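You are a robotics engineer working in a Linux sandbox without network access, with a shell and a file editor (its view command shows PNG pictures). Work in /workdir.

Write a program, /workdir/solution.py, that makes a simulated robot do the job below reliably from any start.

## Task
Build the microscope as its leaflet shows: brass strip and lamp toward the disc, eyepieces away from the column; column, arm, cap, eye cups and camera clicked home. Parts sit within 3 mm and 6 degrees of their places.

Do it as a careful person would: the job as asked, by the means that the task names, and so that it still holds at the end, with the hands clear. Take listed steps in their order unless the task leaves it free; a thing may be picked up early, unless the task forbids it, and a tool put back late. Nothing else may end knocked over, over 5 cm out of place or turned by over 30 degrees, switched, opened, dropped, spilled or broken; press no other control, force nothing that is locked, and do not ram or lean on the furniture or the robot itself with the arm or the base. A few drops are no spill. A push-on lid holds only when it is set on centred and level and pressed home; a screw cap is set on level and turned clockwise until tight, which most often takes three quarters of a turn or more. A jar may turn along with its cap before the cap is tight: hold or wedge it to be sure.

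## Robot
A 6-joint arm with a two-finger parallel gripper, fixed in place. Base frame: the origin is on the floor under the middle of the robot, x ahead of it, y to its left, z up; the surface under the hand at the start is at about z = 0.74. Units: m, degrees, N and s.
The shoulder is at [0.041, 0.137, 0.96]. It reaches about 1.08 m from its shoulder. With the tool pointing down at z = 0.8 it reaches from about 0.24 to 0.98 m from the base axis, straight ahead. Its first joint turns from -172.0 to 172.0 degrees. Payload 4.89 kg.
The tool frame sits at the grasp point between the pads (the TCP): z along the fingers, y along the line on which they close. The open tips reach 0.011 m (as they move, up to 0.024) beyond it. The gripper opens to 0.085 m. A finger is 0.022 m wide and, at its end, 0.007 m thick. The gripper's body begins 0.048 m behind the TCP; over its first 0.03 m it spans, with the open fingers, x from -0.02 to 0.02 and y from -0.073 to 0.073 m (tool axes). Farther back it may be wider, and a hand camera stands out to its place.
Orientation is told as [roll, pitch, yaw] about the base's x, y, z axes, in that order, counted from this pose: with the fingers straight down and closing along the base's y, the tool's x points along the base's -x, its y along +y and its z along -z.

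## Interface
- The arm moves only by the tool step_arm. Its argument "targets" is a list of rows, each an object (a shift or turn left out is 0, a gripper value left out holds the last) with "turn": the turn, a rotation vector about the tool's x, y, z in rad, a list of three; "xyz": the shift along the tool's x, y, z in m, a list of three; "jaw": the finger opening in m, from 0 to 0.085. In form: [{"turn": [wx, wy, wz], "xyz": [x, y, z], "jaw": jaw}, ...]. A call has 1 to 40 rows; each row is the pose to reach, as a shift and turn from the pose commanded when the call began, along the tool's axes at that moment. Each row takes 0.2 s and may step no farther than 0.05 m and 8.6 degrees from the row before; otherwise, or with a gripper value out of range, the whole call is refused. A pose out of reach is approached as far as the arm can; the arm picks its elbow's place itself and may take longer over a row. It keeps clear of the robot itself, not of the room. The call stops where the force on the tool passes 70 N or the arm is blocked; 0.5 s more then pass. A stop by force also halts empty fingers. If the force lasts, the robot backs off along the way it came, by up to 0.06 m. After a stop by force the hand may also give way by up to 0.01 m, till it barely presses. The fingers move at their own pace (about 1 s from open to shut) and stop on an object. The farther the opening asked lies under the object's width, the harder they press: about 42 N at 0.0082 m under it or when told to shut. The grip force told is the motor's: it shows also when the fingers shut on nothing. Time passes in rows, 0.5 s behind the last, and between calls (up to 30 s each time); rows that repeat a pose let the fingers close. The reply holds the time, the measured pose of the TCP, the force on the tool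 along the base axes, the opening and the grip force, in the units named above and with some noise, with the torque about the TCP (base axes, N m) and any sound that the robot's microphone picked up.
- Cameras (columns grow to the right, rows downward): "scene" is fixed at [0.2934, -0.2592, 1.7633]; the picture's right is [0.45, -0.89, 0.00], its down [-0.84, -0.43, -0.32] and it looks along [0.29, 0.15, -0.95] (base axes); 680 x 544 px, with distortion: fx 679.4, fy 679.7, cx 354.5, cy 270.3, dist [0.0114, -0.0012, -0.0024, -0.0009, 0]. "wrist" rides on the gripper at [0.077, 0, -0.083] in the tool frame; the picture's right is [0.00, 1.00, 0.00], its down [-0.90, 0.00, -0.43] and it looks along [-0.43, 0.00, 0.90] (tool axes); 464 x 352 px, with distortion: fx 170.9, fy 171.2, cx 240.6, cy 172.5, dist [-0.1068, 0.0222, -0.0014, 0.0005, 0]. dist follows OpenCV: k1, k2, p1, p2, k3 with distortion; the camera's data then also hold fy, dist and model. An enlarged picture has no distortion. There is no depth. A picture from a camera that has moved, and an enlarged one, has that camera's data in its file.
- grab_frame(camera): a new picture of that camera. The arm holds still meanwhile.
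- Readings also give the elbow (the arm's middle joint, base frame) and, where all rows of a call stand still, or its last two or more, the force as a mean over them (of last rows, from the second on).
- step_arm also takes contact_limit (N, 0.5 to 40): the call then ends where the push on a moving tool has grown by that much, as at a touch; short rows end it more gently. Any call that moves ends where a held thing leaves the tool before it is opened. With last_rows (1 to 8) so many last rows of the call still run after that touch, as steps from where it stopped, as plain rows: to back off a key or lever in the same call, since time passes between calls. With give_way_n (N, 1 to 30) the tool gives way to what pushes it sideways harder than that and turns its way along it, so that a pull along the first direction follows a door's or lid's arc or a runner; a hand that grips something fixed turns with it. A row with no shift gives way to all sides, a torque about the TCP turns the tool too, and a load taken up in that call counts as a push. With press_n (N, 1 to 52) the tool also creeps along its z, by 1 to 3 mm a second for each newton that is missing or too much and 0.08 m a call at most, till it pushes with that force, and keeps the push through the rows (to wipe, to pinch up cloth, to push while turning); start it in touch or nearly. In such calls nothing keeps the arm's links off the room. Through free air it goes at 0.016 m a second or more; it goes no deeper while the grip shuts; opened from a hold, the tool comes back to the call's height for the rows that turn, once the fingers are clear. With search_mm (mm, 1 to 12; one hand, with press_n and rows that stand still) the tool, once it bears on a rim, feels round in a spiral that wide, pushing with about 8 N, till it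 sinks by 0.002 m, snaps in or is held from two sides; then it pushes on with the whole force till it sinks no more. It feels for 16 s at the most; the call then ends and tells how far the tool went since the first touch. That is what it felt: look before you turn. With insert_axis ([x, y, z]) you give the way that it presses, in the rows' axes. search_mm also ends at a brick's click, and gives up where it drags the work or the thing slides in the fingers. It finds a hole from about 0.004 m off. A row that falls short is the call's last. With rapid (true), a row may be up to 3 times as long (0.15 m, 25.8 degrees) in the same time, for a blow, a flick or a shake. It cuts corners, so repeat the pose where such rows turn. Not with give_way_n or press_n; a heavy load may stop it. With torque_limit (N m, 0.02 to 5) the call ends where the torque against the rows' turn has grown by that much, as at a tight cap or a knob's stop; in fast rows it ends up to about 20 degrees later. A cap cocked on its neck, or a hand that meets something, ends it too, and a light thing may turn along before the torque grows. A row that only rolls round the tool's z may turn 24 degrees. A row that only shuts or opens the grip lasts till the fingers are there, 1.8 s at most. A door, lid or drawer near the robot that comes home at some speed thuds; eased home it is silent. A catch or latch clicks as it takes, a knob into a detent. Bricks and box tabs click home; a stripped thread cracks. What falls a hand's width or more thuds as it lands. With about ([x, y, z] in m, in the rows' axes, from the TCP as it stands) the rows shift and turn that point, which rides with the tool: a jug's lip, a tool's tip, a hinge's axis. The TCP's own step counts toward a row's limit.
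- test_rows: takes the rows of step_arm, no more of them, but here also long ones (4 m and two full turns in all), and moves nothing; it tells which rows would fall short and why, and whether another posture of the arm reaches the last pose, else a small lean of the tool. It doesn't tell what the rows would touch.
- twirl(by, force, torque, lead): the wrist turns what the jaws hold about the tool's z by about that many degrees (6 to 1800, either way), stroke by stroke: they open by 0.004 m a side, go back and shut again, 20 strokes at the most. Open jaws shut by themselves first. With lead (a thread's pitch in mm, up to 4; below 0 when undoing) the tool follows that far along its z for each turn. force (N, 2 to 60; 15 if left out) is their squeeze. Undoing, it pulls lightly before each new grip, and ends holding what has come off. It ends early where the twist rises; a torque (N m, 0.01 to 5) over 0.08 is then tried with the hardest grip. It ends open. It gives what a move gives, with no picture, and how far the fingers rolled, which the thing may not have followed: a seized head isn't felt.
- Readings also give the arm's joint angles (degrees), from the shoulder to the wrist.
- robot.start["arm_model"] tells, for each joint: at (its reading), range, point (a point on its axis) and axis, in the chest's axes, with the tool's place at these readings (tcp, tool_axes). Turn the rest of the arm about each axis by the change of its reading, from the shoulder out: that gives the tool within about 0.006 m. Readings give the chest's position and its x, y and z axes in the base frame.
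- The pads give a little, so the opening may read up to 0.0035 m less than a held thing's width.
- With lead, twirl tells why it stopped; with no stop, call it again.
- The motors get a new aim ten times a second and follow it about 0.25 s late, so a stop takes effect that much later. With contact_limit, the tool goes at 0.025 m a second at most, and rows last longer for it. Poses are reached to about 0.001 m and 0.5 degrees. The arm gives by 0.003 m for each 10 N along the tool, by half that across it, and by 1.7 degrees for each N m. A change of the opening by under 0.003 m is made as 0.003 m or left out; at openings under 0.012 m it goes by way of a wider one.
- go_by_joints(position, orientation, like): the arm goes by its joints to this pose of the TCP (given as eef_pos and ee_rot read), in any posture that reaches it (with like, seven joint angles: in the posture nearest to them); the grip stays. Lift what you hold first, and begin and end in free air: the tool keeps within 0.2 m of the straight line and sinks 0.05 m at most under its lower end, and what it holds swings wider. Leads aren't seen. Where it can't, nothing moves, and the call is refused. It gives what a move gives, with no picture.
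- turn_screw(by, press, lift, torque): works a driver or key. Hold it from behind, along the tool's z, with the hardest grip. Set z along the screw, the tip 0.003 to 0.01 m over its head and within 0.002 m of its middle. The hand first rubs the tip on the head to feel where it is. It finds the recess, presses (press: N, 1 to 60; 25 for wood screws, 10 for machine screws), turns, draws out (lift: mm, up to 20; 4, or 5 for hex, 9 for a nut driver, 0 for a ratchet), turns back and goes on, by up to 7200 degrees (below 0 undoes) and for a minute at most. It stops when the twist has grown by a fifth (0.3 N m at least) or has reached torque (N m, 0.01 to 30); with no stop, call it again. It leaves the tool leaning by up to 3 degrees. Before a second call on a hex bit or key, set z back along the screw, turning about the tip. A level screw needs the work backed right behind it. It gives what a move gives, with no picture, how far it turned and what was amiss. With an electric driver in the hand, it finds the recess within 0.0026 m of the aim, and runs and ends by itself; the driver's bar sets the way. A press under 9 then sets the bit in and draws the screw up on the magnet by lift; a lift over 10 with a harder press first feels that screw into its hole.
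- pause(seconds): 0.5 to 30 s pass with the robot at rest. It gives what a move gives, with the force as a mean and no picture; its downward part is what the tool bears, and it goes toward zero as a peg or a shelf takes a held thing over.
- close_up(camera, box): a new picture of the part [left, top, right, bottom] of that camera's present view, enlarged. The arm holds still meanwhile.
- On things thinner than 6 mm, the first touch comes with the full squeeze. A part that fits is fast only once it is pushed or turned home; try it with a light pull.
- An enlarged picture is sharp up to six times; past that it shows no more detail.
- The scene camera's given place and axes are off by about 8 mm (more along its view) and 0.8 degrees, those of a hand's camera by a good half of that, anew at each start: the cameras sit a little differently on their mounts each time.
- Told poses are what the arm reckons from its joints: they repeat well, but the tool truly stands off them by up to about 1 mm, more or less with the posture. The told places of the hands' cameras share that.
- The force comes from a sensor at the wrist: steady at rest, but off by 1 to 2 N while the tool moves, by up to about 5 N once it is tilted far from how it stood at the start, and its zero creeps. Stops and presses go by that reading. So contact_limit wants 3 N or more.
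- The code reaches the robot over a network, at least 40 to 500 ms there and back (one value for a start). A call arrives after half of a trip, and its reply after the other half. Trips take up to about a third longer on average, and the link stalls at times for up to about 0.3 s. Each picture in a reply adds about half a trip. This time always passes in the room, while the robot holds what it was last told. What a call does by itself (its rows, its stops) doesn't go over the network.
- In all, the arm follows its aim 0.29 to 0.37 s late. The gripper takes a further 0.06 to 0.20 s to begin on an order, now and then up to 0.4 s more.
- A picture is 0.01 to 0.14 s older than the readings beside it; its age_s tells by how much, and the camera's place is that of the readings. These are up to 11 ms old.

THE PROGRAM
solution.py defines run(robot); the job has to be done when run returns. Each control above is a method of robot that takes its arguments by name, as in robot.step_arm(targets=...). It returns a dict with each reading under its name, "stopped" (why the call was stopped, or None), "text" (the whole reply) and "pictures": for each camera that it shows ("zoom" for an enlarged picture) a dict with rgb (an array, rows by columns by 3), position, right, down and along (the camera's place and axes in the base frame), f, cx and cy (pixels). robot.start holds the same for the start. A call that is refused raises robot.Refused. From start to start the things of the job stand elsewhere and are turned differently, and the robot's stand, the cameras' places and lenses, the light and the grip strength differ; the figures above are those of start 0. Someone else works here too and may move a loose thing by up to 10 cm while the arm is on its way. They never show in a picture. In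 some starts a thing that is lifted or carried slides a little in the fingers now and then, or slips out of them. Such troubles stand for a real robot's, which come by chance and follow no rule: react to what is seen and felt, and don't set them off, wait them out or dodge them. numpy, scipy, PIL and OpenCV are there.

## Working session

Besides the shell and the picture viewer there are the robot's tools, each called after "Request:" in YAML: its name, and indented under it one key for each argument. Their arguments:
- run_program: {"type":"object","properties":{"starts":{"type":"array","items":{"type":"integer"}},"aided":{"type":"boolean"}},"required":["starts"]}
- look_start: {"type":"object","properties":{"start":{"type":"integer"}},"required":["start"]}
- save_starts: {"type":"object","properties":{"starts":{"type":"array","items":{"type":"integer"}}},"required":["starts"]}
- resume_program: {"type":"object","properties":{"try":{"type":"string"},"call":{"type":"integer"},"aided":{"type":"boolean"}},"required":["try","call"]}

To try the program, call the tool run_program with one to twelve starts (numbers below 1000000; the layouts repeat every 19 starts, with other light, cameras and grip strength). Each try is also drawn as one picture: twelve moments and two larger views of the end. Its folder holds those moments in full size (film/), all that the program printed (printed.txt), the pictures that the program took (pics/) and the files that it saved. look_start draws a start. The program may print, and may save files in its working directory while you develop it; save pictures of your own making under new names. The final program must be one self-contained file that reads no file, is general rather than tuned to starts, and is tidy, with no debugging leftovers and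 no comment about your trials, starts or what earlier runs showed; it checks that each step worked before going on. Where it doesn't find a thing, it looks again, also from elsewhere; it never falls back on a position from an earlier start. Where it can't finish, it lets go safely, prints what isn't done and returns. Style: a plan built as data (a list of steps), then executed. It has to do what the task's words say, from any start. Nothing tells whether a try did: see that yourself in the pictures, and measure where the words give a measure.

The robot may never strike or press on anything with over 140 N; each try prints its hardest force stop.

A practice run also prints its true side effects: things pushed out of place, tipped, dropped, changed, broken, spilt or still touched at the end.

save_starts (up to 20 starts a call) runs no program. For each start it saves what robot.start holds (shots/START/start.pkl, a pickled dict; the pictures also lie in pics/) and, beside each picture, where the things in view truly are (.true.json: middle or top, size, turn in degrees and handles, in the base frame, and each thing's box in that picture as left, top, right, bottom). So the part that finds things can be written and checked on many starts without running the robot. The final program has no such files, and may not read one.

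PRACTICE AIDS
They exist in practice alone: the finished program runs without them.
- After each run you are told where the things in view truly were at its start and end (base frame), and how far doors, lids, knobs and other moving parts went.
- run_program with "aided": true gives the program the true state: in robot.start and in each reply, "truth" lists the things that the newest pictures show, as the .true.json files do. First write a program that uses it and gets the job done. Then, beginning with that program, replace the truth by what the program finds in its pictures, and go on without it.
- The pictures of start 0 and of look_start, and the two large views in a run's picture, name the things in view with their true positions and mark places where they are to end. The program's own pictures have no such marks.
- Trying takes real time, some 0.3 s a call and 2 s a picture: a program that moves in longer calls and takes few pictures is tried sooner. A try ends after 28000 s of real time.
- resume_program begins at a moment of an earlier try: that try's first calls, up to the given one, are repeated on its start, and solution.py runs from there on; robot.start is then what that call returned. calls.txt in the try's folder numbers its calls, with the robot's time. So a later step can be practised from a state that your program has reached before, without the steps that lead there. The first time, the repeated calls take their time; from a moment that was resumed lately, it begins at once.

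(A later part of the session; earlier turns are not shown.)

```bash
cd /workdir && cat src/05_dev.py src/10_geometry.py src/20_parts.py
```

```text
import numpy as np, cv2, time as _time, pickle as _pickle  #DEV
np.set_printoptions(precision=2, suppress=True, linewidth=200)  #DEV
_DEV = {'n': 0, 't': 0.0, 'views': None}  #DEV
_LOG = open("log.txt", "w") if __name__ != "__main__" else None  #DEV
def log(*a): print(f"[{_DEV['t']:6.1f}]", *a, flush=True, file=_LOG)  #DEV
def show(a, b, shape=None, axes=None):  #DEV
    m = np.zeros(3) if shape is None else shape.middle; R = np.eye(3) if axes is None else axes[:3, :3]  #DEV
    return f"{(apply(b, m) - apply(a, m)) @ R * 1000}{np.degrees(vector_of(b @ inverse(a))) @ R}".replace('  ', ' ')  #DEV
def snap(tag, view, items):  #DEV
    im = (255 * (np.clip(view.rgb, 0, 255) / 255.) ** .75).astype(np.uint8); _DEV['n'] += 1  #DEV
    for i, (S, T) in enumerate(items):  #DEV
        if not view.may_show(apply(T, S.middle), S.radius): continue  #DEV
        P = apply(T, S.outline(apply(inverse(T), view.eye), 300, lambda p: view.shows(apply(T, p)))[1])  #DEV
        u = np.round(view.pixels(P[~view.hidden(P, items[:i] + items[i + 1:])])).astype(int)  #DEV
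        im[u[:, 1], u[:, 0]] = [(255, 0, 0), (255, 255, 0), (0, 255, 255), (255, 0, 255)][i % 4]  #DEV
    name = f"v{_DEV['n']:03d}_{tag.replace(' ', '_')}"; cv2.imwrite(name + '.png', im[..., ::-1])  #DEV
    names = {v.shape if isinstance(v, Kind) else v: k for k, v in globals().items() if isinstance(v, (Kind, Shape))}  #DEV
    with open('views.pkl', 'ab') as f: _pickle.dump((name, np.clip(view.rgb + .5, 0, 255).astype(np.uint8), view.known, view.f, view.centre, view.tool, view.jaw, view.source.mount, [(names.get(S), T) for S, T in items]), f)  #DEV
import functools
import itertools
from dataclasses import dataclass, field

import cv2
import numpy as np
from scipy.spatial.transform import Rotation

MM = 0.001
X, Y, Z = np.eye(3)


# ---------------------------------------------------------------------------
# Poses (4 x 4 matrices)
# ---------------------------------------------------------------------------

def pose(position=(0, 0, 0), rotation=None):
    out = np.eye(4)
    out[:3, 3] = position
    if rotation is not None:
        out[:3, :3] = rotation
    return out


def shift(x=0.0, y=0.0, z=0.0):
    return pose((x, y, z))


def rotation_of(vector):
    return cv2.Rodrigues(np.asarray(vector, float))[0]


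def vector_of(rotation):
    return Rotation.from_matrix(rotation[:3, :3]).as_rotvec()


def turn(axis, degrees):
    return pose(rotation=rotation_of(np.radians(degrees) * np.asarray(axis, float)))


def inverse(p):
    return np.linalg.inv(p)


def apply(p, points):
    return np.asarray(points) @ p[:3, :3].T + p[:3, 3]


def moved(p, offset):
    """The pose, shifted along the base axes."""
    return pose(offset) @ p


def nudged(p, step):
    """The pose after a small shift and turn (six numbers) in its own axes."""
    return p @ pose(step[:3], rotation_of(step[3:]))


def twist(p):
    return np.r_[p[:3, 3], vector_of(p)]


def unit(v):
    v = np.asarray(v, float)
    return v / np.maximum(np.linalg.norm(v, axis=-1, keepdims=True), 1e-12)


def angle_between(a, b):
    return np.degrees(np.arccos(np.clip(unit(a) @ unit(b), -1, 1)))


def swing(a, b):
    """The shortest rotation that takes direction a to direction b."""
    axis = np.cross(a, b)
    if np.linalg.norm(axis) < 1e-9:
        axis = np.cross(a, X if abs(a[0]) < 0.9 else Y)
    return rotation_of(unit(axis) * np.radians(angle_between(a, b)))


def heading(p):
    return np.degrees(np.arctan2(p[1, 0], p[0, 0]))


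def level_change(place, due):
    """The shift and turn, both level, that bring a pose over the due one."""
    return shift(*due[:2, 3]) @ turn(Z, heading(due @ inverse(place))) @ shift(*-place[:2, 3])


# ---------------------------------------------------------------------------
# Shapes
# ---------------------------------------------------------------------------

WHITE, DARK, BLUE, METAL, GLASS, BRASS, GREEN = range(7)


@dataclass
class Loft:
    """A solid through cross-sections (half x, half y, corner radius, z, tone of the next band), in mm."""
    rings: list
    place: np.ndarray = field(default_factory=pose)
    is_round: bool = False

    def slabs(self):
        """Rounded boxes (half x, half y, corner radius, low z, high z) that enclose the solid."""
        slabs = []
        for a, b in zip(self.rings, self.rings[1:]):
            section = list(max(a, b)[:3])
            if b[3] > a[3] and slabs and slabs[-1][:3] == section:
                slabs[-1][4] = b[3]
            elif b[3] > a[3]:
                slabs.append([*section, a[3], b[3]])
        return np.array(slabs, float)


def lathe(*profile, place=None):
    """A solid of revolution from (radius, z, tone) points."""
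    return Loft([(r, r, r, z, tone) for r, z, tone in profile], pose() if place is None else place, True)


def block(half_x, half_y, corner, low, high, tone, bevel=0.0, hole=None, place=None):
    """A rounded block; `hole` is (half width, z of its floor) of a square hole from the top."""
    inner = (half_x - bevel, half_y - bevel, max(corner - bevel, 0.0))
    through = hole is not None and hole[1] <= low
    rings = [(hole[0], hole[0], 0, low) if through else (0, 0, 0, low), (*inner, low)]
    if bevel:
        rings += [(half_x, half_y, corner, low + bevel), (half_x, half_y, corner, high - bevel)]
    rings.append((*inner, high))
    if hole is None:
        rings.append((0, 0, 0, high))
    else:
        rings += [(hole[0], hole[0], 0, high), (hole[0], hole[0], 0, hole[1])]
    return Loft([(*ring, tone) for ring in rings], pose() if place is None else place)


class Shape:
    """A mesh of lofts that tells which of its edges and faces an eye sees."""

    def __init__(self, *lofts):
        self.lofts = lofts
        self.points = np.zeros((0, 3))
        self.quads, self.edges, self.sides = (np.zeros((0, n), int) for n in (4, 2, 2))
        self.normals, self.tones, self.creases = np.zeros((0, 3)), np.zeros(0, int), np.zeros(0, bool)
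        for loft in lofts:
            self._add(loft)
        corners = self.points[self.quads]
        self.centres = corners.mean(1)
        self.areas = np.linalg.norm(np.cross(corners[:, 2] - corners[:, 0], corners[:, 3] - corners[:, 1]), axis=1) / 2
        self.middle = (self.points.min(0) + self.points.max(0)) / 2
        self.radius = np.linalg.norm(self.points - self.middle, axis=1).max()
        self.skin = np.r_[self.surface(250), self.points[::max(1, len(self.points) // 100)]]

    def _add(self, loft):
        rings = np.array(loft.rings, float)
        if loft.is_round:
            angles, quadrant = np.arange(32) * np.pi / 16, np.zeros((32, 2))
        else:
            angles = (np.arange(4)[:, None] + np.linspace(0, 1, 5)).ravel() * np.pi / 2
            quadrant = np.repeat([[1, 1], [-1, 1], [-1, -1], [1, -1]], 5, axis=0)
        rays = np.c_[np.cos(angles), np.sin(angles)]
        outward = unit(rays + np.roll(rays, -1, 0))
        flat = (rings[:, None, :2] - rings[:, None, 2:3]) * quadrant + rings[:, None, 2:3] * rays
        count, n = len(rings), len(angles)
        points = np.dstack([flat, np.repeat(rings[:, 3:4], n, 1)]) * MM
        widening = (np.diff(flat, axis=0) * outward).sum(2)
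        normals = unit(np.dstack([np.diff(rings[:, 3])[:, None, None] * outward, -widening]))
        vertex = len(self.points) + np.arange(count * n).reshape(count, n)
        face = len(self.quads) + np.arange((count - 1) * n).reshape(count - 1, n)
        ahead, tones = np.roll(vertex, -1, 1), rings[:-1, 4].astype(int)
        edges = [np.dstack([vertex[:-1], vertex[1:]]).reshape(-1, 2)]
        sides = [np.dstack([np.roll(face, 1, 1), face]).reshape(-1, 2)]
        sharp = (np.maximum(rings[:-1, 2], rings[1:, 2]) < 1) & (np.diff(rings[:, 3]) != 0)
        creases = [(sharp[:, None] & (np.arange(n) % 5 == 2) & (not loft.is_round)).ravel()]
        closed = np.allclose(rings[0, :4], rings[-1, :4])
        for k in range(0 if closed else 1, count - 1):
            edges.append(np.c_[vertex[k], ahead[k]])
            sides.append(np.c_[face[k - 1], face[k]])
            creases.append(((normals[k - 1] * normals[k]).sum(1) < 0.85) | (tones[k - 1] != tones[k]))
        self.points = np.r_[self.points, apply(loft.place, points.reshape(-1, 3))]
        self.quads = np.r_[self.quads, np.dstack([vertex[:-1], ahead[:-1], ahead[1:], vertex[1:]]).reshape(-1, 4)]
        self.normals = np.r_[self.normals, normals.reshape(-1, 3) @ loft.place[:3, :3].T]
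        self.tones = np.r_[self.tones, np.repeat(tones, n)]
        self.edges = np.concatenate([self.edges, *edges])
        self.sides = np.concatenate([self.sides, *sides])
        self.creases = np.concatenate([self.creases, *creases])

    def clearance(self, points):
        """The distance of points (in its frame) from the shape, holes filled; below 0 inside it."""
        nearest = np.full(len(points), np.inf)
        for loft in self.lofts:
            local = apply(inverse(loft.place), points)[:, None] / MM
            half_x, half_y, corner, low, high = loft.slabs.T
            x, y = np.abs(local[..., 0]) - half_x + corner, np.abs(local[..., 1]) - half_y + corner
            side = np.hypot(np.maximum(x, 0), np.maximum(y, 0)) + np.minimum(np.maximum(x, y), 0) - corner
            end = np.maximum(low - local[..., 2], local[..., 2] - high)
            distance = np.hypot(np.maximum(side, 0), np.maximum(end, 0)) + np.minimum(np.maximum(side, end), 0)
            nearest = np.minimum(nearest, distance.min(1) * MM)
        return nearest

    def facing(self, eye):
        return ((eye - self.centres) * self.normals).sum(1)

    def hides(self, eye, points):
        """Which of the points lie behind this shape as seen from the eye (all in its frame)."""
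        hidden = np.zeros(len(points), bool)
        rays, centre = unit(points - eye), self.middle - eye
        near = np.linalg.norm(centre - (rays @ centre)[:, None] * rays, axis=1) < self.radius
        height = self.facing(eye)
        front = (height > 1e-6) & (self.areas > 1e-9)
        if near.any() and front.any():
            corners = self.points[self.quads[front]] - eye
            walls = unit(np.cross(np.roll(corners, -1, 1), corners)).astype(np.float32)
            inside = (points[near] - eye) @ self.normals[front].T + height[front] < -0.15 * MM
            for k in range(4):
                inside &= rays[near].astype(np.float32) @ walls[:, k].T > -1e-6
            hidden[near] = inside.any(1)
        return hidden

    def outline(self, eye, count, wanted=None):
        """Up to `count` evenly spread visible edge points, as (edge numbers, points, directions);
        `wanted` tells which points are of use."""
        front = (self.facing(eye) > 0)[self.sides]
        live = np.flatnonzero((front[:, 0] != front[:, 1]) | (self.creases & front.any(1)))
        start, end = self.points[self.edges[live, 0]], self.points[self.edges[live, 1]]
        lengths = np.linalg.norm(unit(end - eye) - unit(start - eye), axis=1)
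        total = np.cumsum(lengths)
        marks = (np.arange(8 * count) + 0.5) * total[-1] / (8 * count)
        k = np.searchsorted(total, marks)
        points = end[k] + (start[k] - end[k]) * ((total[k] - marks) / lengths[k])[:, None]
        chosen = np.arange(len(k)) if wanted is None else np.flatnonzero(wanted(points))
        chosen = chosen[::max(1, round(len(chosen) / count))]
        chosen = chosen[~self.hides(eye, points[chosen])]
        return live[k[chosen]], points[chosen], unit(end - start)[k[chosen]]

    def contrasts(self, eye, edges):
        """How surely these edges show: those between two faces of one tone may not."""
        sides = self.sides[edges]
        plain = (self.facing(eye)[sides] > 0).all(1) & (self.tones[sides[:, 0]] == self.tones[sides[:, 1]])
        return np.where(plain, 0.4, 1.0)

    def patches(self, eye, count):
        """Up to `count` evenly spread visible surface points, as (face numbers, points)."""
        return self._spread(self.areas * np.maximum(self.facing(eye), 0), count, eye)

    def surface(self, count):
        return self._spread(self.areas, count, None)[1]

    def _spread(self, weights, count, eye):
        total = np.cumsum(weights)
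        k = np.searchsorted(total, (np.arange(count) + 0.5) * total[-1] / count)
        u, v = (0.1 + 0.8 * (np.arange(count)[:, None] * step % 1) for step in (0.7549, 0.5698))
        a, b, c, d = self.points[self.quads[k]].transpose(1, 0, 2)
        points = (a * (1 - u) + b * u) * (1 - v) + (d * (1 - u) + c * u) * v
        seen = np.ones(count, bool) if eye is None else ~self.hides(eye, points)
        return k[seen], points[seen]


# ---------------------------------------------------------------------------
# The kit (mm; each part's z is its axis, with the origin at its underside)
# ---------------------------------------------------------------------------

def at(x=0.0, y=0.0, z=0.0):
    return shift(x * MM, y * MM, z * MM)


def tube(outer, inner, low, high, tone, place=None):
    return lathe((inner, low, tone), (outer, low, tone), (outer, high, tone), (inner, high, tone),
                 (inner, low, tone), place=place)


@dataclass(frozen=True)
class Site:
    """Where the pads may take a part: the point between them, the width there, the angle of the
    closing line from the part's x, how far the tips reach past the point, a cost, and the line's slope."""
    point: tuple
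    width: float
    across: float = 0.0
    bite: float = 9.0
    cost: float = 0.0
    slope: float = 0.0


@dataclass(eq=False)
class Kind:
    """A kind of thing. `sides` is its symmetry about z (0: round); `rests` are the turns in which
    it can lie besides standing; `reversible` things are the same upside down."""
    name: str
    shape: Shape
    sides: int = 1
    sites: tuple = ()
    rests: tuple = ()
    reversible: bool = False

    def flip(self, axis=X):
        """The pose of the part turned over about its middle."""
        return pose(self.shape.middle) @ turn(axis, 180) @ pose(-self.shape.middle)

    def twins(self):
        """The poses of the part that look like itself."""
        count = self.sides or 24
        spins = [turn(Z, 360 * k / count) for k in range(count)]
        return spins + [spin @ self.flip() for spin in spins if self.reversible]

    def canonical(self, place):
        """Of the poses that look alike, the one that points up; for a tilted round part, with its x level."""
        if self.reversible and place[2, 2] < 0:
            place = place @ self.flip()
        if self.sides == 0 and abs(place[2, 2]) < 0.9999:
            level = unit(np.cross(Z, place[:3, 2]))
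            place = pose(place[:3, 3], np.c_[level, np.cross(place[:3, 2], level), place[:3, 2]])
        return place


def all_round(sides, *sites):
    """The sites, repeated for each closing line of a square or round part."""
    angles = (0, 90) if sides else range(0, 180, 15)
    return tuple(Site(tuple(apply(turn(Z, a), s.point)), s.width, a, s.bite, s.cost) for s in sites for a in angles)


ON_SIDE, UPSIDE_DOWN = turn(X, 90), turn(X, 180)
EYE_TUBES = [at(x, -24.9, 72.8) @ turn(X, 30) for x in (-31, 31)]

SOCKETS = Shape(block(22.9, 22.9, 4.9, 14, 49.6, WHITE, hole=(10.25, 16), place=at(0, 75.1)),
                block(12.8, 12.8, 2.5, 15, 29.9, DARK, hole=(7.35, 16), place=at(64, -20)))
FOOT = Kind("foot", Shape(
    block(85, 110, 19.8, 0, 16.3, WHITE, bevel=2.4), tube(33, 30.6, 16, 18.4, METAL, place=at(0, -20)), *SOCKETS.lofts))
DISC = Kind("stage disc", Shape(lathe((0, 0, DARK), (28.8, 0, DARK), (28.8, 10.8, DARK), (0, 10.8, DARK))),
            0, all_round(0, Site((0, 0, 7.5), 58, bite=3.0)), reversible=True)
LAMP = Kind("lamp", Shape(
    block(6.85, 6.85, 0.3, 0, 52, DARK),
    lathe((0, -13.9, METAL), (8.5, -13.9, METAL), (8.5, 7, METAL), (12, 14.1, METAL), (12, 18.2, METAL),
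          (0, 18.2, METAL), place=at(0, 0, 55.8) @ turn(Y, -120))),
    1, (Site((6, 0, 58), 18, 90, 7.0), *(Site((-2, 0, 54.8), 32, 0, bite, 0.5, 30) for bite in (4.0, 7.0)),
        *(Site((0, 0, z), 14, across, bite, 0.2) for z in (24, 30, 36) for across in (0, 90) for bite in (4.0, 8.0))),
    (turn(X, 90) @ turn(Z, -9), turn(X, -90) @ turn(Z, 9), turn(Y, 80), turn(Y, -75)))
COLUMN = Kind("column", Shape(
    block(9.9, 9.9, 0.5, 0, 190, METAL), block(5, 0.1, 0, 39, 177.6, BRASS, place=at(0, -9.9))),
    1, all_round(4, Site((0, 0, 172), 20, bite=12.0), Site((0, 0, 130), 20, bite=7.0, cost=0.5)),
    tuple(ON_SIDE @ turn(Z, a) for a in (0, 90, 180, 270)))
SLEEVE = Kind("sleeve", Shape(block(16.95, 16.95, 2.8, 0, 45, DARK, hole=(10.45, 0))),
              4, all_round(4, *(Site((0, y, z), 34, cost=abs(y) / 40) for y in (0, -7, 7) for z in (33, 12))),
              (ON_SIDE,), True)
ARM = Kind("focus arm", Shape(
    block(21.95, 21.95, 4.6, 0, 42, WHITE, hole=(10.3, 0)),
    block(16.95, 23, 2.8, 2, 32.2, WHITE, place=at(0, -43.9)),
    tube(32.3, 24.35, 0, 24.2, WHITE, place=at(0, -95)),
    *(lathe((5.7, 17, DARK), (5.7, 24.9, DARK), (14.7, 24.9, DARK), (14.7, 38.3, DARK), (0, 38.3, DARK),
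            place=at(0, -41, 18.2) @ turn(Y, a)) for a in (90, -90))),
    1, (*(Site((0, y, z), 44, cost=abs(y) / 40) for y in (0, -8, 8) for z in (30, 12)),
        Site((0, -41, 18), 77, cost=2.0)),
    (turn(X, 170), turn(Y, 90), turn(Y, -90)))
CAP = Kind("column cap", Shape(
    block(13.9, 13.9, 2.7, -7.6, 0, DARK, hole=(10.3, -7.6), place=UPSIDE_DOWN),
    block(13.9, 13.9, 2.7, 7.6, 15.9, DARK, bevel=1.8)),
    4, all_round(4, Site((0, 0, 9), 28, bite=5.5)), (UPSIDE_DOWN, ON_SIDE))
ZOOM = Kind("zoom body", Shape(lathe(
    (0, 0, DARK), (21.3, 0, DARK), (21.3, 11, DARK), (24, 11, WHITE), (24, 41.8, WHITE), (27.7, 41.8, DARK),
    (27.7, 53.7, WHITE), (27.7, 69.9, WHITE), (17.5, 69.9, WHITE), (16.35, 68.6, WHITE), (16.35, 53.7, GLASS),
    (0, 53.7, GLASS))),
    0, all_round(0, Site((0, 0, 58), 55.4, bite=10.0), Site((0, 0, 62), 55.4, bite=6.0, cost=0.3)),
    (turn(X, 83), turn(X, 50), UPSIDE_DOWN))
HEAD = Kind("binocular head", Shape(
    lathe((0, 0, METAL), (16, 0, METAL), (16, 14, METAL)),
    block(48, 27.9, 11.5, 14, 47.1, WHITE, bevel=3.6),
    tube(14.45, 12.65, 47, 62.5, DARK, place=at(0, 12.1)),
    *(tube(14.45, 12.65, -38, 0, DARK, place=mouth) for mouth in EYE_TUBES)),
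    1, (Site((0, 0, 38), 56, 90, 8.0), Site((0, 0, 41), 56, 90, 6.0, 0.3), Site((0, 12, 57), 29, 0, 6.0, 2.0),
        Site((0, 12, 57), 29, 90, 6.0, 2.0), Site((0, 0, 7), 32, 0, 6.0, 3.0),
        *(Site((x, -20, 64.3), 29, 0, bite, 2.5) for x in (-31, 31) for bite in (5.0, 9.0)),
        *(Site((x, 0, z), 56, 90, 8.0, 2.5) for x in (-36, 36) for z in (25, 32))),
    (*(turn(X, a) for a in (-53, 53, -90, 79, -156, 150)), *(turn(Y, a) for a in (24, -24, 90, -90))))
EYEPIECE = Kind("eyepiece", Shape(lathe(
    (0, 0, METAL), (11.45, 0, METAL), (11.45, 19.9, DARK), (15.07, 19.9, DARK), (15.07, 30.5, WHITE),
    (15.07, 32.75, DARK), (15.07, 36.85, DARK), (13.06, 37.95, DARK), (13.06, 42, DARK), (9, 42, GLASS), (0, 42, GLASS))),
    0, all_round(0, Site((0, 0, 28), 30, bite=5.0), Site((0, 0, 31), 30, bite=3.0, cost=0.5)),
    (ON_SIDE, turn(X, 80), UPSIDE_DOWN))
CUP = Kind("eye cup", Shape(lathe((13.9, 0, DARK), (16.55, 0, DARK), (16.55, 14, DARK), (13.4, 14, DARK), (13.9, 0, DARK))),
           0, all_round(0, Site((0, 0, 8), 33, bite=5.0)), (ON_SIDE,), True)
ADAPTER = Kind("camera adapter", Shape(lathe(
    (0, 0, METAL), (10.9, 0, METAL), (10.9, 13.9, METAL), (14.6, 13.9, METAL), (14.6, 35.9, METAL),
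    (12.05, 35.9, METAL), (12.05, 39.8, METAL), (11.1, 40.9, METAL), (8, 40.9, GLASS), (0, 40.9, GLASS))),
    0, all_round(0, Site((0, 0, 28), 29.2)), (ON_SIDE, UPSIDE_DOWN))
CAMERA = Kind("camera", Shape(
    tube(16.1, 12.4, 0, 6, DARK), block(19.85, 19.85, 5.4, 6, 39.9, BLUE, bevel=1.0),
    lathe((12, 39.9, DARK), (12, 40.1, DARK), (0, 40.1, DARK))),
    4, all_round(4, Site((0, 0, 28), 40)), (ON_SIDE, UPSIDE_DOWN))

HOLDERS = Shape(block(21.9, 21.9, 3.1, 8, 33.4, DARK, hole=(10.5, 8), place=at(-270, 95)),
                block(17.9, 17.9, 3, 8, 19.4, DARK, hole=(7.5, 8), place=at(-340, 85)))
BOARD = Shape(block(380, 150, 12, 0, 8, GREEN), *HOLDERS.lofts)
COLUMN_HOLDER = at(-270, 95, 8)
LEAFLET = Shape(block(212, 1.5, 0, 0, 307, WHITE, place=turn(X, -30)))
BEHIND_LEAFLET = Shape(block(212, 104, 0, -100, 307, WHITE, place=turn(X, -30) @ at(y=100)))
TABLE, BOARD_TOP = 0.740, 0.748
```

```bash
cd /workdir && cat src/70_job.py
```

```text
# ---------------------------------------------------------------------------
# The plan
# ---------------------------------------------------------------------------

@dataclass(frozen=True)
class Step:
    """One part to build in: its pose on the foot, the part that takes it, how far the two overlap (mm),
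    and the push that clicks it home (N)."""
    name: str
    kind: Kind
    home: np.ndarray
    onto: str
    overlap: float
    push: float = 0.0

    @property
    def entered(self):
        """How far short of its seat the part is once it is past the rim; a catch holds it off by some mm."""
        return max(self.overlap - 2.5, self.overlap / 2, 5.0 if self.push else 0.0) * MM


@dataclass(frozen=True)
class Squaring:
    """Bringing a built-in part that has play in its seat back in line with the foot."""
    name: str
    part: str


HEAD_HOME = at(0, -20, 133)
EYEPIECE_HOMES = [HEAD_HOME @ mouth @ at(z=-20) for mouth in EYE_TUBES]
PLAN = [
    Step("stage disc", DISC, at(0, -20, 16), "foot", 3),
    Step("lamp", LAMP, at(64, -20, 16), "foot", 14),
    Step("column", COLUMN, at(0, 75, 16), "foot", 34, push=32),
    Step("sleeve", SLEEVE, at(0, 75, 50), "column", 156),
    Step("focus arm", ARM, at(0, 75, 95), "column", 111, push=32),
    Step("column cap", CAP, at(0, 75, 198), "column", 8, push=25),
    Step("zoom body", ZOOM, at(0, -20, 77.5), "focus arm", 42),
    Step("head", HEAD, HEAD_HOME, "zoom body", 14),
    Step("left eyepiece", EYEPIECE, EYEPIECE_HOMES[0], "head", 20),
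    Step("right eyepiece", EYEPIECE, EYEPIECE_HOMES[1], "head", 20),
    Step("left eye cup", CUP, EYEPIECE_HOMES[0] @ at(z=38), "left eyepiece", 4, push=21),
    Step("right eye cup", CUP, EYEPIECE_HOMES[1] @ at(z=38), "right eyepiece", 4, push=21),
    Squaring("head in line", "head"),
    Step("camera adapter", ADAPTER, HEAD_HOME @ at(0, 12, 49), "head", 14),
    Step("camera", CAMERA, HEAD_HOME @ at(0, 12, 85), "camera adapter", 5, push=25),
    Squaring("head still in line", "head"),
]
TOLERANCE = 3 * MM
SQUARING_LEEWAYS = (1.6 * MM, 2.0 * MM, 2.4 * MM, 2.8 * MM, np.inf)
ATTEMPTS = 8
SQUEEZE = 0.012


# ---------------------------------------------------------------------------
# Carrying it out
# ---------------------------------------------------------------------------

class Mishap(Exception):
    """Something went wrong that a new attempt may mend."""


class Misplaced(Mishap):
    """Things are not where they were last seen."""


def levelled(kind, place, due, pivot):
    """The pose, turned about a point till its z is that of the due pose; for a round part, its x too."""
    rotation = swing(place[:3, 2], due[:3, 2]) if kind.sides else due[:3, :3] @ place[:3, :3].T
    return pose(pivot, rotation) @ pose(-pivot) @ place


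def joined(things, home):
    """One shape of some built-in parts at their due poses, in the frame of a pose on the foot."""
    return Shape(*(Loft(loft.rings, inverse(home) @ thing.home @ loft.place, loft.is_round)
                   for thing in things for loft in thing.shape.lofts))


class Job:
    def __init__(self, robot):
        self.arm = Arm(robot)
        self.camera = HandCamera(self.arm)
        self.scene = Scene()
        self.built = {"foot": self.scene.foot}
        self.held = None
        self.grasp = None
        self.clicks_before = 0
        self.failed_picks = []

    # Moving and looking

    @property
    def held_place(self):
        return self.arm.tool @ inverse(self.grasp.tool)

    @property
    def held_middle(self):
        return apply(self.held_place, self.held.shape.middle)

    def carried(self, tool):
        return [(self.held.shape, tool @ inverse(self.grasp.tool))] if self.held else []

    def planner(self, thing, with_clutter=True):
        return Planner(self.arm.kinematics, self.scene, thing, with_clutter, self.failed_picks)

    def moving_points(self, jaw=None):
        """Points all over the hand and what it holds, in the tool frame."""
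        held = [apply(place, shape.skin) for shape, place in self.carried(pose())]
        return np.concatenate([hand_points(round(max(self.arm.jaw, jaw or 0) / MM)), *held])

    def travel(self, target, jaw=None):
        arm = self.arm
        solids = self.scene.solids() + self.scene.clutter if self.scene.board is not None else []
        way = find_way(arm.kinematics, Obstacles(solids), arm.aim, target, self.moving_points(jaw))
        if not arm.follow(way or [target], jaw):
            self.check_hold()
            raise Misplaced("the arm was stopped on its way")
        log('  travel top', round(max([p[2, 3] for p in way] + [0]), 3), 'miss', show(target, self.arm.tool))  #DEV
        arm.sync()
        if np.linalg.norm((arm.tool - target)[:3, 3]) > 0.004:
            arm.slide(target)
            arm.sync()
        self.check_hold()

    def look(self, points, least_zoom=1.0):
        view = self.camera.look(points, least_zoom)
        view.hand += self.carried(view.tool)
        return view

    def viewpoint(self, point, yaw, pitch, distance):
        """The tool pose from which the camera sees the point clear of the fingers."""
        turned = turn(Z, yaw) @ turn(Y, pitch) @ TOOL_DOWN
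        sight = self.camera.mount[:3, 3] + distance * unit(self.camera.mount[:3, 2] + (0.12, 0, 0.05))
        return pose(point - apply(turned, sight)) @ turned

    def survey(self, second=False):
        """Views of the whole board from four places; a second survey takes other places."""
        board, views = self.scene.board, []
        hang = max([apply(place, shape.points)[:, 2].max() for shape, place in self.carried(pose())] + [0.02])
        ahead, pitch = (-0.04, -12) if second else (0.07, 0)
        stations = (-0.4, -0.15, 0.15, 0.4) if second else (-0.3, -0.1, 0.1, 0.3)
        for x in stations[::-1 if apply(inverse(board), self.arm.aim[:3, 3])[0] > 0 else 1]:
            self.travel(pose((*apply(board, (x, ahead, 0))[:2], 1.06 + hang)) @ turn(Y, pitch) @ TOOL_DOWN,
                        None if self.held else OPEN)
            views.append(self.look(apply(board, [(x + dx, y, 0) for dx in (-0.27, 0, 0.27) for y in (-0.22, 0.28)]), 2.4))
        return views

    # Getting to know the table

    def explore(self):
        scene = self.scene
        self.find_board()
        for second in (False, True):
            views = self.survey(second)
            scene.foot.place = scene.find_foot(views, calibrate=True)
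            if scene.foot.place is not None:
                break
        else:
            raise Mishap("the foot is not to be seen")
        self.calibrate(views)
        scene.fit_board(views)
        self.find_leaflet(views)
        column = next(thing for thing in scene.things if thing.kind is COLUMN)
        self.find_parts(views, {column: [scene.board @ COLUMN_HOLDER @ turn(Z, 90 * k) for k in range(4)]})

    def find_board(self):
        self.travel(moved(self.arm.aim, (1.2 - self.arm.aim[2, 3]) * Z), OPEN)
        views = []
        for y in (-0.05, 0.3, -0.4):
            self.travel(shift(0.55, y, 1.2) @ TOOL_DOWN)
            views.append(self.look(apply(shift(0.58, y, TABLE), grid(0.36, 0.72, 0.03).reshape(-1, 3))))
            self.scene.board = find_board(views)
            if self.scene.board is not None:
                return
        raise Mishap("the work board is not to be seen")

    def calibrate(self, views):
        """Corrects the camera's mount from views of the foot all round."""
        foot, views = self.scene.foot, list(views)
        for yaw, pitch, distance in ((90, -20, 0.33), (0, 0, 0.3), (-90, -20, 0.33)):
            self.travel(self.viewpoint(foot.middle, yaw, pitch, distance))
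            views.append(self.look(apply(foot.place, foot.shape.points), 3.0))
        foot.place = fit(FOOT.shape, foot.place, spread(5, 0.3, 0.02, 3), views, blurs=(5, 3, 2, 1, 0.5, 0, 0),
                         count=400, calibrate=True)
        log('  mount', show(self.camera.told_mount, self.camera.mount, axes=self.camera.told_mount), np.array([support(FOOT.shape, foot.place, [v]) for v in views]))  #DEV
        for v in views[-3:]: snap('calib', v, [(FOOT.shape, foot.place)])  #DEV

    def find_leaflet(self, views):
        scene = self.scene
        for x in (0.05, -0.15, 0.25):
            self.travel(pose((*apply(scene.board, (x, -0.02, 0))[:2], 1.16)) @ turn(Y, -28) @ TOOL_DOWN)
            space = [(x + dx, y, z) for dx in (-0.36, 0, 0.36) for y, z in ((0.13, 0), (0.33, 0.29))]
            view = self.look(apply(scene.board, space))
            found = scene.find_leaflet(view, views)
            snap('leaflet', view, scene.leaflet)  #DEV
            if found:
                return

    def find_parts(self, views, hints):
        """Finds all loose parts in the views of a survey, and surveys from elsewhere if one is missing."""
        scene = self.scene
        loose = [thing for thing in scene.things if thing.home is None and thing is not self.held]
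        for thing in loose:
            thing.place, thing.doubtful = None, False
        scene.find_clutter(views)
        scene.find(loose, views, hints)
        if any(thing.place is None or thing.doubtful for thing in loose):
            views = views + self.survey(second=True)
            for thing in (t for t in loose if t.doubtful):
                hints[thing], thing.place = [], None
            scene.find(loose, views, hints)
        scene.find_clutter(views)
        for v in views: snap('survey', v, scene.solids() + scene.clutter)  #DEV

    def find_foot_again(self, views):
        scene, foot = self.scene, self.scene.foot
        others = [(t.shape, t.place) for t in self.built.values() if t is not foot]
        quality, place = refit(FOOT.shape, foot.place, views, others, spread(1, 0.1, 0.02, 0.5), spread(6, 0.1, 0.02, 5))
        if quality < 0.55:
            place = scene.find_foot(views, calibrate=False)
        if place is not None:
            scene.carry_along(foot, place)

    def look_round(self, step):
        """Finds the foot and the loose parts anew."""
        scene, views = self.scene, self.survey()
        self.find_foot_again(views)
        hints = {thing: [] if thing.place is None else [thing.place] for thing in scene.things}
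        for thing in (t for t in scene.things if t.kind is step.kind and t.place is None):
            hints[thing].append(self.seat(step))
        self.find_parts(views, hints)

    # Taking a part

    def seat(self, step, onto_place=None):
        onto = self.built[step.onto]
        return (onto.place if onto_place is None else onto_place) @ inverse(onto.home) @ step.home

    def goals(self, step):
        seat = self.seat(step)
        return [Goal(seat @ twin, seat[:3, 2], step.overlap * MM) for twin in step.kind.twins()]

    def nearest_goal(self, step, place):
        return max(self.goals(step), key=lambda goal: np.trace(inverse(goal.place) @ place))

    def misfit(self, step, place):
        """How far a pose is from the seat: (mm sideways, mm short, degrees tilted, degrees turned)."""
        seat = self.seat(step)
        off = max((inverse(seat) @ place @ twin for twin in step.kind.twins()), key=np.trace)
        x, y, z = (apply(off, step.kind.shape.middle) - step.kind.shape.middle) / MM
        return np.hypot(x, y), z, angle_between(off[:3, 2], Z), abs(heading(off)) if step.kind.sides else 0.0

    def seated(self, step, place):
        sideways, short, tilted, turned = self.misfit(step, place)
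        if step.push:
            return self.clicked and max(sideways, abs(short)) < 6
        return max(sideways, abs(short)) < 3 and tilted < 6 and turned < 4

    def started(self, step, place):
        """Whether a part in that pose is already partly in its seat."""
        sideways, short, tilted, _ = self.misfit(step, place)
        return sideways < 4 and short < step.overlap - 1 and tilted < 8

    def loose(self, step):
        return [t for t in self.scene.things if t.kind is step.kind and t.home is None and t.place is not None]

    def choose(self, step):
        """The loose part for a step and how to take it: straight to its seat if that can be done."""
        things = self.loose(step)
        if not things:
            raise Misplaced(f"no {step.kind.name} is to be seen")
        goals = self.goals(step)
        for thing in things:
            if self.started(step, thing.place):
                return self.planner(thing).best([self.nearest_goal(step, thing.place)]), True
        for with_clutter, direct in itertools.product((True, False), repeat=2):
            planners = [self.planner(thing, with_clutter) for thing in things]
            choice = min((p.best(goals) if direct else p.detour(goals) for p in planners), key=lambda c: c.cost)
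            if choice.grasp:
                return choice, direct
        raise Misplaced(f"the {step.kind.name} cannot be reached")

    def fetch(self, step):
        """Takes the part for a step in a grasp that suits its seat."""
        for _ in range(3):
            choice, direct = self.choose(step)
            if choice.grasp is None:
                break
            started = self.started(step, choice.thing.place)
            log(f'  plan {choice.cost:.2f} direct {direct} started {started} grasp', choice.grasp.tool[:3, 3] * 1000, choice.grasp.tool[:3, 2], round(choice.grasp.width, 4), 'pick', (choice.thing.place @ choice.grasp.tool)[:3, 2], 'put', (choice.goal.place @ choice.grasp.tool)[:3, 2], (choice.goal.place @ choice.grasp.tool)[:3, 0])  #DEV
            self.take(choice.thing, choice.grasp)
            if started:
                return
            self.lift()
            if direct:
                return
            self.set_down(choice.goal)
        raise Misplaced(f"no grasp on the {step.kind.name} suits its seat")

    def sight(self, thing, views, leeway):
        """Adds a view of a thing from close by and corrects its pose, which may be off by `leeway`."""
        before = thing.middle
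        views.append(self.look(apply(thing.place, thing.shape.points)))
        usual = spread(1.5, 0.4, 0.2, 2) if thing.place[2, 2] > 0.99995 else spread(1.2, 0.8, 2, 2)
        quality, place = refit(thing.shape, thing.place, views, self.scene.solids(thing), usual, spread(5, 1.5, 3, 10))
        snap('sight ' + thing.kind.name, views[-1], [(thing.shape, place)])  #DEV
        if quality < 0.48:
            self.scene.mirages.append((thing.kind, before))
            raise Misplaced(f"the {thing.kind.name} is no longer where it was")
        thing.place = place
        if np.linalg.norm(thing.middle - before) > leeway:
            raise Mishap(f"the {thing.kind.name} has shifted")

    def take(self, thing, grasp):
        arm, name, views = self.arm, thing.kind.name, []
        self.failed_picks.append(thing.place @ grasp.tool)
        self.travel(backed(thing.place @ grasp.tool, HOVER), grasp.opening)
        self.sight(thing, views, 6 * MM)
        tool = thing.place @ grasp.tool
        arm.slide(backed(tool, 0.045))
< truncated lines 323-366 >
...st = np.inf
            raise Mishap(f"the {self.held.kind.name} is not in the fingers as it should be")
        self.grasp.tool = inverse(place) @ view.tool
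        view.hand += self.carried(view.tool)
        return view

    def let_go(self):
        """Opens the fingers and backs off; returns the thing that was held."""
        arm, thing = self.arm, self.held
        thing.place, self.held = self.held_place, None
        arm.set_jaw(self.grasp.release)
        arm.sync()
        arm.slide(backed(arm.aim, 0.05), 0.012)
        return thing

    def set_down(self, goal=None):
        """Lays the held thing down on the board, standing if that can be done."""
        arm, planner = self.arm, self.planner(self.held)
        as_held = pose(rotation=self.held_place[:3, :3])
        in_hand = Grasp(self.grasp.tool, self.grasp.width, 0.0)
        for rest in (pose(), *self.held.kind.rests, as_held):
            goal = goal or planner.best(planner.resting_goals(rest), in_hand).goal
        goal = goal or planner.resting_goals(as_held)[0]
        self.travel(moved(goal.place @ self.grasp.tool, 0.04 * Z))
        if arm.advance(-0.03 * Z, 0.004, contact_limit=4):
            arm.advance(-0.025 * Z, 0.0015, contact_limit=4)
        self.let_go()

    # Building it in

    def measure(self, step, goal, views):
        """Looks at the held part and its seat together; returns the goal as it then seems to lie."""
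        onto = self.built[step.onto]
        skin = apply(onto.place, onto.shape.skin)
        near = skin[np.linalg.norm(skin - goal.mouth, axis=1) < 0.06]
        views.append(self.check_grip(spread(0.4, 0.25, 0.5, 0.8), near))
        quality, place = refit(onto.shape, onto.place, views, self.scene.solids(onto), spread(1, 0.4, 0.25, 0.7),
                               spread(5, 1, 0.5, 5), onto.place)
        snap('seat ' + step.name, views[-1], [(onto.shape, place)])  #DEV
        if quality < 0.4:
            raise Misplaced(f"the {step.onto} is not where it was")
        change = levelled(onto.kind, place, onto.place, goal.mouth) @ inverse(onto.place)
        return Goal(change @ goal.place, goal.out, goal.way), change

    def vantage(self, goal):
        """A tool pose over the goal, set back as far as it takes to see its mouth past the held part."""
        over = moved(goal.place @ self.grasp.tool, (goal.way + 0.04) * goal.out)
        back = unit(np.cross(goal.out, np.cross(goal.out, over[:3, 0])))
        obstacles, tool = Obstacles(self.scene.solids()), over
        for distance in np.arange(0.01, 0.07, 0.01):
            to_part = self.grasp.tool @ inverse(tool)
            hidden = self.held.shape.hides(apply(to_part @ tool, self.camera.mount[:3, 3]), apply(to_part, [goal.mouth]))
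            farther = moved(over, distance * back)
            if not hidden[0] or obstacles.clearance(apply(farther, self.moving_points())).min() < 0.008:
                break
            tool = farther
        return tool

    def suitable(self, step, goals):
        """The goal that the held part best reaches in its present grasp."""
        goal = self.planner(self.held, with_clutter=False).best(goals, self.grasp).goal
        if goal is None:
            self.grasp.cost = np.inf
            raise Mishap(f"the grasp on the {step.kind.name} does not suit its seat")
        return goal

    def hover(self, goal, gap):
        """Takes the held part to a gap over the mouth of its seat; backs off if it touches on the way."""
        free = self.arm.slide(moved(goal.place @ self.grasp.tool, (goal.way + gap) * goal.out), 0.005, contact_limit=12)
        if not free:
            log('  TOUCHED on the way')  #DEV
            self.check_hold()
            self.arm.advance(0.015 * goal.out)
        self.arm.sync(goal.out)

    def line_up(self, step):
        """Brings the held part just over its seat; returns its goal."""
        due, views = self.suitable(step, self.goals(step)), []
        self.travel(self.vantage(due))
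        goal, change = self.measure(step, due, views)
        for _ in range(3):
            self.hover(self.suitable(step, [goal]), 0.014)
            goal, change = self.measure(step, due, views)
            aside = np.cross((goal.place @ self.grasp.tool - self.arm.tool)[:3, 3], goal.out)
            if np.linalg.norm(aside) < 0.003:
                break
        self.scene.carry_along(self.built[step.onto], change @ self.built[step.onto].place)
        self.hover(goal, 0.008)
        return goal

    def short_of(self, goal):
        """How far the held part still has to go."""
        return (self.held_middle - apply(goal.place, self.held.shape.middle)) @ goal.out

    def enter(self, goal, entered):
        """Lowers the held part into the mouth of its seat, feeling for it if it catches on the rim."""
        arm, tool = self.arm, goal.place @ self.grasp.tool
        marks = goal.way + np.arange(6, -6.1, -1.5) * MM
        if not arm.follow([moved(tool, mark * goal.out) for mark in marks], contact_limit=5):
            self.check_hold()
            self.report('caught', goal)  #DEV
            if self.short_of(goal) > entered:
                arm.press(-goal.out, 10, rows=3, search_mm=3)
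                self.report('search', goal)  #DEV
                arm.ease(-goal.out)

    def push_home(self, step, goal):
        """Lowers the held part onto its seat and presses it as hard as it takes."""
        arm = self.arm
        for _ in range(4):
            if self.short_of(goal) > 0.008:
                arm.advance((0.005 - self.short_of(goal)) * goal.out, 0.004, contact_limit=10)
                self.check_hold()
                self.report('slide', goal)  #DEV
        arm.advance(-(np.clip(self.short_of(goal), 0, 0.008) + 0.004) * goal.out, 0.0012, contact_limit=5)
        self.report('bottom', goal)  #DEV
        if step.push:
            for force in (step.push, step.push + 8, step.push + 16):
                if (force == step.push or not self.clicked) and self.short_of(goal) < step.entered:
                    arm.press(-goal.out, force)
                    self.report('press', goal)  #DEV
        elif self.short_of(goal) > 0.0015:
            arm.press(-goal.out, 12)
            self.report('press', goal)  #DEV
        arm.ease(-goal.out)

    def report(self, tag, goal): log(f'  {tag}: left {self.short_of(goal) * 1000:.1f} of {goal.way * 1000:.0f}', show(goal.place @ self.grasp.tool, self.arm.tool, axes=goal.place), 'F', self.arm.force @ goal.place[:3, :3], f'w {self.arm.jaw * 1000:.1f}')  #DEV

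    def withdraw(self, goal):
        self.arm.advance(max(goal.way + 0.02 - self.short_of(goal), 0.01) * goal.out, 0.005)
        self.arm.sync()

    def build_in(self, step):
        goal, started = self.nearest_goal(step, self.held_place), self.started(step, self.held_place)
        if started and not step.push:
            self.withdraw(goal)
        if not (started and step.push):
            goal = self.line_up(step)
            self.clicks_before = self.arm.clicks
            self.report('over', goal)  #DEV
            self.enter(goal, step.entered)
        self.push_home(step, goal)
        try:
            if not self.went_home(step, goal):
                raise Mishap(f"the {step.kind.name} did not go home")
        except Mishap:
            if self.held:
                self.withdraw(goal)
            raise
        self.confirm(step, self.let_go())

    @property
    def clicked(self):
        return self.arm.clicks > self.clicks_before

    def went_home(self, step, goal):
        if step.push:
            self.report('checked', goal)  #DEV
            return self.clicked
        self.check_grip(spread(0.5, 0.5, 0.5, 0.8))
        self.report('checked', goal)  #DEV
        return self.short_of(goal) < 0.0025

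    def confirm(self, step, thing):
        """Looks whether a part that has been let go sits in its place, and notes it as built in.
        For a part that has clicked home but cannot be made out, the click is proof enough."""
        left_at = thing.place
        for yaw in (None, 0, 70):
            if yaw is not None:
                self.review(yaw)
            seat, others = self.seat(step), self.scene.solids(thing)
            views = [self.look(apply(seat, thing.shape.points), 2.5)]
            guess = levelled(step.kind, self.nearest_goal(step, left_at).place, seat, apply(seat, thing.shape.middle))
            rated = [refit(thing.shape, guess, views, others, usual, wide, seat) for usual, wide in (
                (spread(0.7, 0.4, 0.2, 1.0), spread(3, 1, 0.3, 4)), (spread(1.5, 3, 0.5, 1.0), spread(3, 5, 4, 5)))]
            quality, thing.place = rated[int(rated[0][0] < 0.87 * rated[1][0])]
            snap('done ' + step.name, views[0], [(thing.shape, thing.place)])  #DEV
            log('  misfit', np.array([quality, *self.misfit(step, thing.place)]), 'in foot frame', show(self.scene.foot.place @ step.home, thing.place, axes=self.scene.foot.place))  #DEV
            if quality > UNSEEN and self.seated(step, thing.place):
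                return self.note_built(step, thing)
        if step.push:
            thing.place = guess
            return self.note_built(step, thing)
        if quality <= UNSEEN:
            thing.place = None
            raise Misplaced(f"the {step.kind.name} is not to be seen in its place")
        raise Mishap(f"the {step.kind.name} does not sit right")

    def note_built(self, step, thing):
        thing.place = levelled(step.kind, thing.place, self.seat(step), thing.middle)
        thing.home, thing.base, self.built[step.name] = step.home, self.built[step.onto], thing

    def do(self, step):
        """Carries out a step; after a mishap it looks round, takes the part anew where needed, and goes on."""
        unsure, tries_in_hand, self.clicks_before, self.failed_picks = False, 0, self.arm.clicks, []
        for _ in range(ATTEMPTS):
            try:
                if unsure:
                    self.look_round(step)
                if self.held and (tries_in_hand >= 2 or self.grasp.cost == np.inf):
                    self.set_down()
                if not self.held:
                    for thing in self.loose(step):
                        if self.seated(step, thing.place):
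                            return self.note_built(step, thing)
                    tries_in_hand = 0
                    self.fetch(step)
                tries_in_hand += 1
                return self.build_in(step)
            except Mishap as mishap:
                print(f"{step.name}: {mishap}")
                log('MISHAP', mishap)  #DEV
                unsure = isinstance(mishap, Misplaced)
        raise Mishap(f"the {step.name} could not be built in")

    # Checking and squaring what is built

    def review(self, yaw=0):
        """Looks at the whole microscope from above and corrects the poses of its foot and its head."""
        scene, foot, head = self.scene, self.scene.foot, self.built.get("head")
        self.travel(self.viewpoint(apply(foot.place, (0, -0.02, 0.17)), yaw, 0, 0.27), OPEN)
        views = [self.look(np.concatenate([apply(t.place, t.shape.points) for t in self.built.values()]), 3.0)]
        quality, place = refit(FOOT.shape, foot.place, views, scene.solids(foot), spread(1, 0.1, 0.02, 0.5),
                               spread(6, 0.1, 0.02, 5))
        if quality < 0.45:
            raise Misplaced("the foot is not where it was")
        scene.carry_along(foot, place)
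        if head:
            top = [t for t in self.built.values() if t.stands_on(head)]
            shape, others = joined(top, head.home), scene.solids(*top)
            places = [fit(shape, head.place @ turn(Z, angle), spread(3, 0.5, 0.2, 6), views, others,
                          (3, 2, 1, 0.5, 0, 0), count=320) for angle in range(-40, 41, 8)]
            quality, place = best_of((support(shape, place, views, others), place) for place in places)
            log('  swivel', np.array([quality]), 'in foot frame', show(foot.place @ head.home, place, axes=foot.place))  #DEV
            snap('swivel', views[0], [(head.shape, place), (foot.shape, foot.place), (shape, place)])  #DEV
            if quality < 0.43:
                raise Misplaced("the head is not where it was")
            scene.carry_along(head, place)

    def swivel(self, thing, change):
        """Turns and shifts a built-in part within the play of its seat; tells whether there was a grasp for that."""
        arm, grasp = self.arm, self.planner(thing, with_clutter=False).hold_in_place()
        if grasp is None:
            return False
        log('  plan swivel', grasp.tool[:3, 3] * 1000, grasp.tool[:3, 2], grasp.width, show(thing.place, change @ thing.place))  #DEV
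        place = thing.place
        try:
            self.take(thing, grasp)
            arm.follow(straight(arm.aim, change @ arm.aim, degrees=1.5) + [change @ arm.aim] * 3)
            log('  swivelled', arm.force, arm.reading['wrist_torque'], 'miss', show(arm.aim, arm.tool))  #DEV
            self.let_go()
        finally:
            thing.place = place
        self.scene.carry_along(thing, change @ place)
        return True

    def square(self, squaring):
        """Tells whether the part, with all that it bears, is in line with the foot in the end."""
        thing, self.failed_picks, off = self.built[squaring.part], [], np.inf
        for leeway in SQUARING_LEEWAYS:
            try:
                self.review()
                change = level_change(thing.place, self.scene.foot.place @ thing.home)
                middles = np.array([t.middle for t in self.built.values() if t.stands_on(thing)])
                off = np.linalg.norm(apply(change, middles) - middles, axis=1).max()
                log('  off', round(off * 1000, 2))  #DEV
                if off < leeway or not self.swivel(thing, change):
                    break
            except Mishap as mishap:
                print(f"{squaring.name}: {mishap}")
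                log('MISHAP', mishap)  #DEV
                self.find_foot_again(self.survey())
        return off < TOLERANCE

    def finish(self):
        """Puts down what is still held and takes the hand clear."""
        if self.held:
            try:
                self.set_down()
            except Mishap as mishap:
                print(mishap)
        self.arm.advance(max(1.1 - self.arm.aim[2, 3], 0.03) * Z)


def run(robot):
    job, done = Job(robot), []
    try:
        job.explore()
        for step in PLAN:
            log('STEP', step.name, round(_time.process_time()))  #DEV
            if isinstance(step, Step):
                job.do(step)
            elif not job.square(step):
                continue
            done.append(step)
    except (Mishap, robot.Refused) as trouble:
        print(f"Stopped: {trouble}")
    job.finish()
    missing = [step.name for step in PLAN if not any(step is other for other in done)]
    print("Not done: " + ", ".join(missing) if missing else "The microscope is built.")
```

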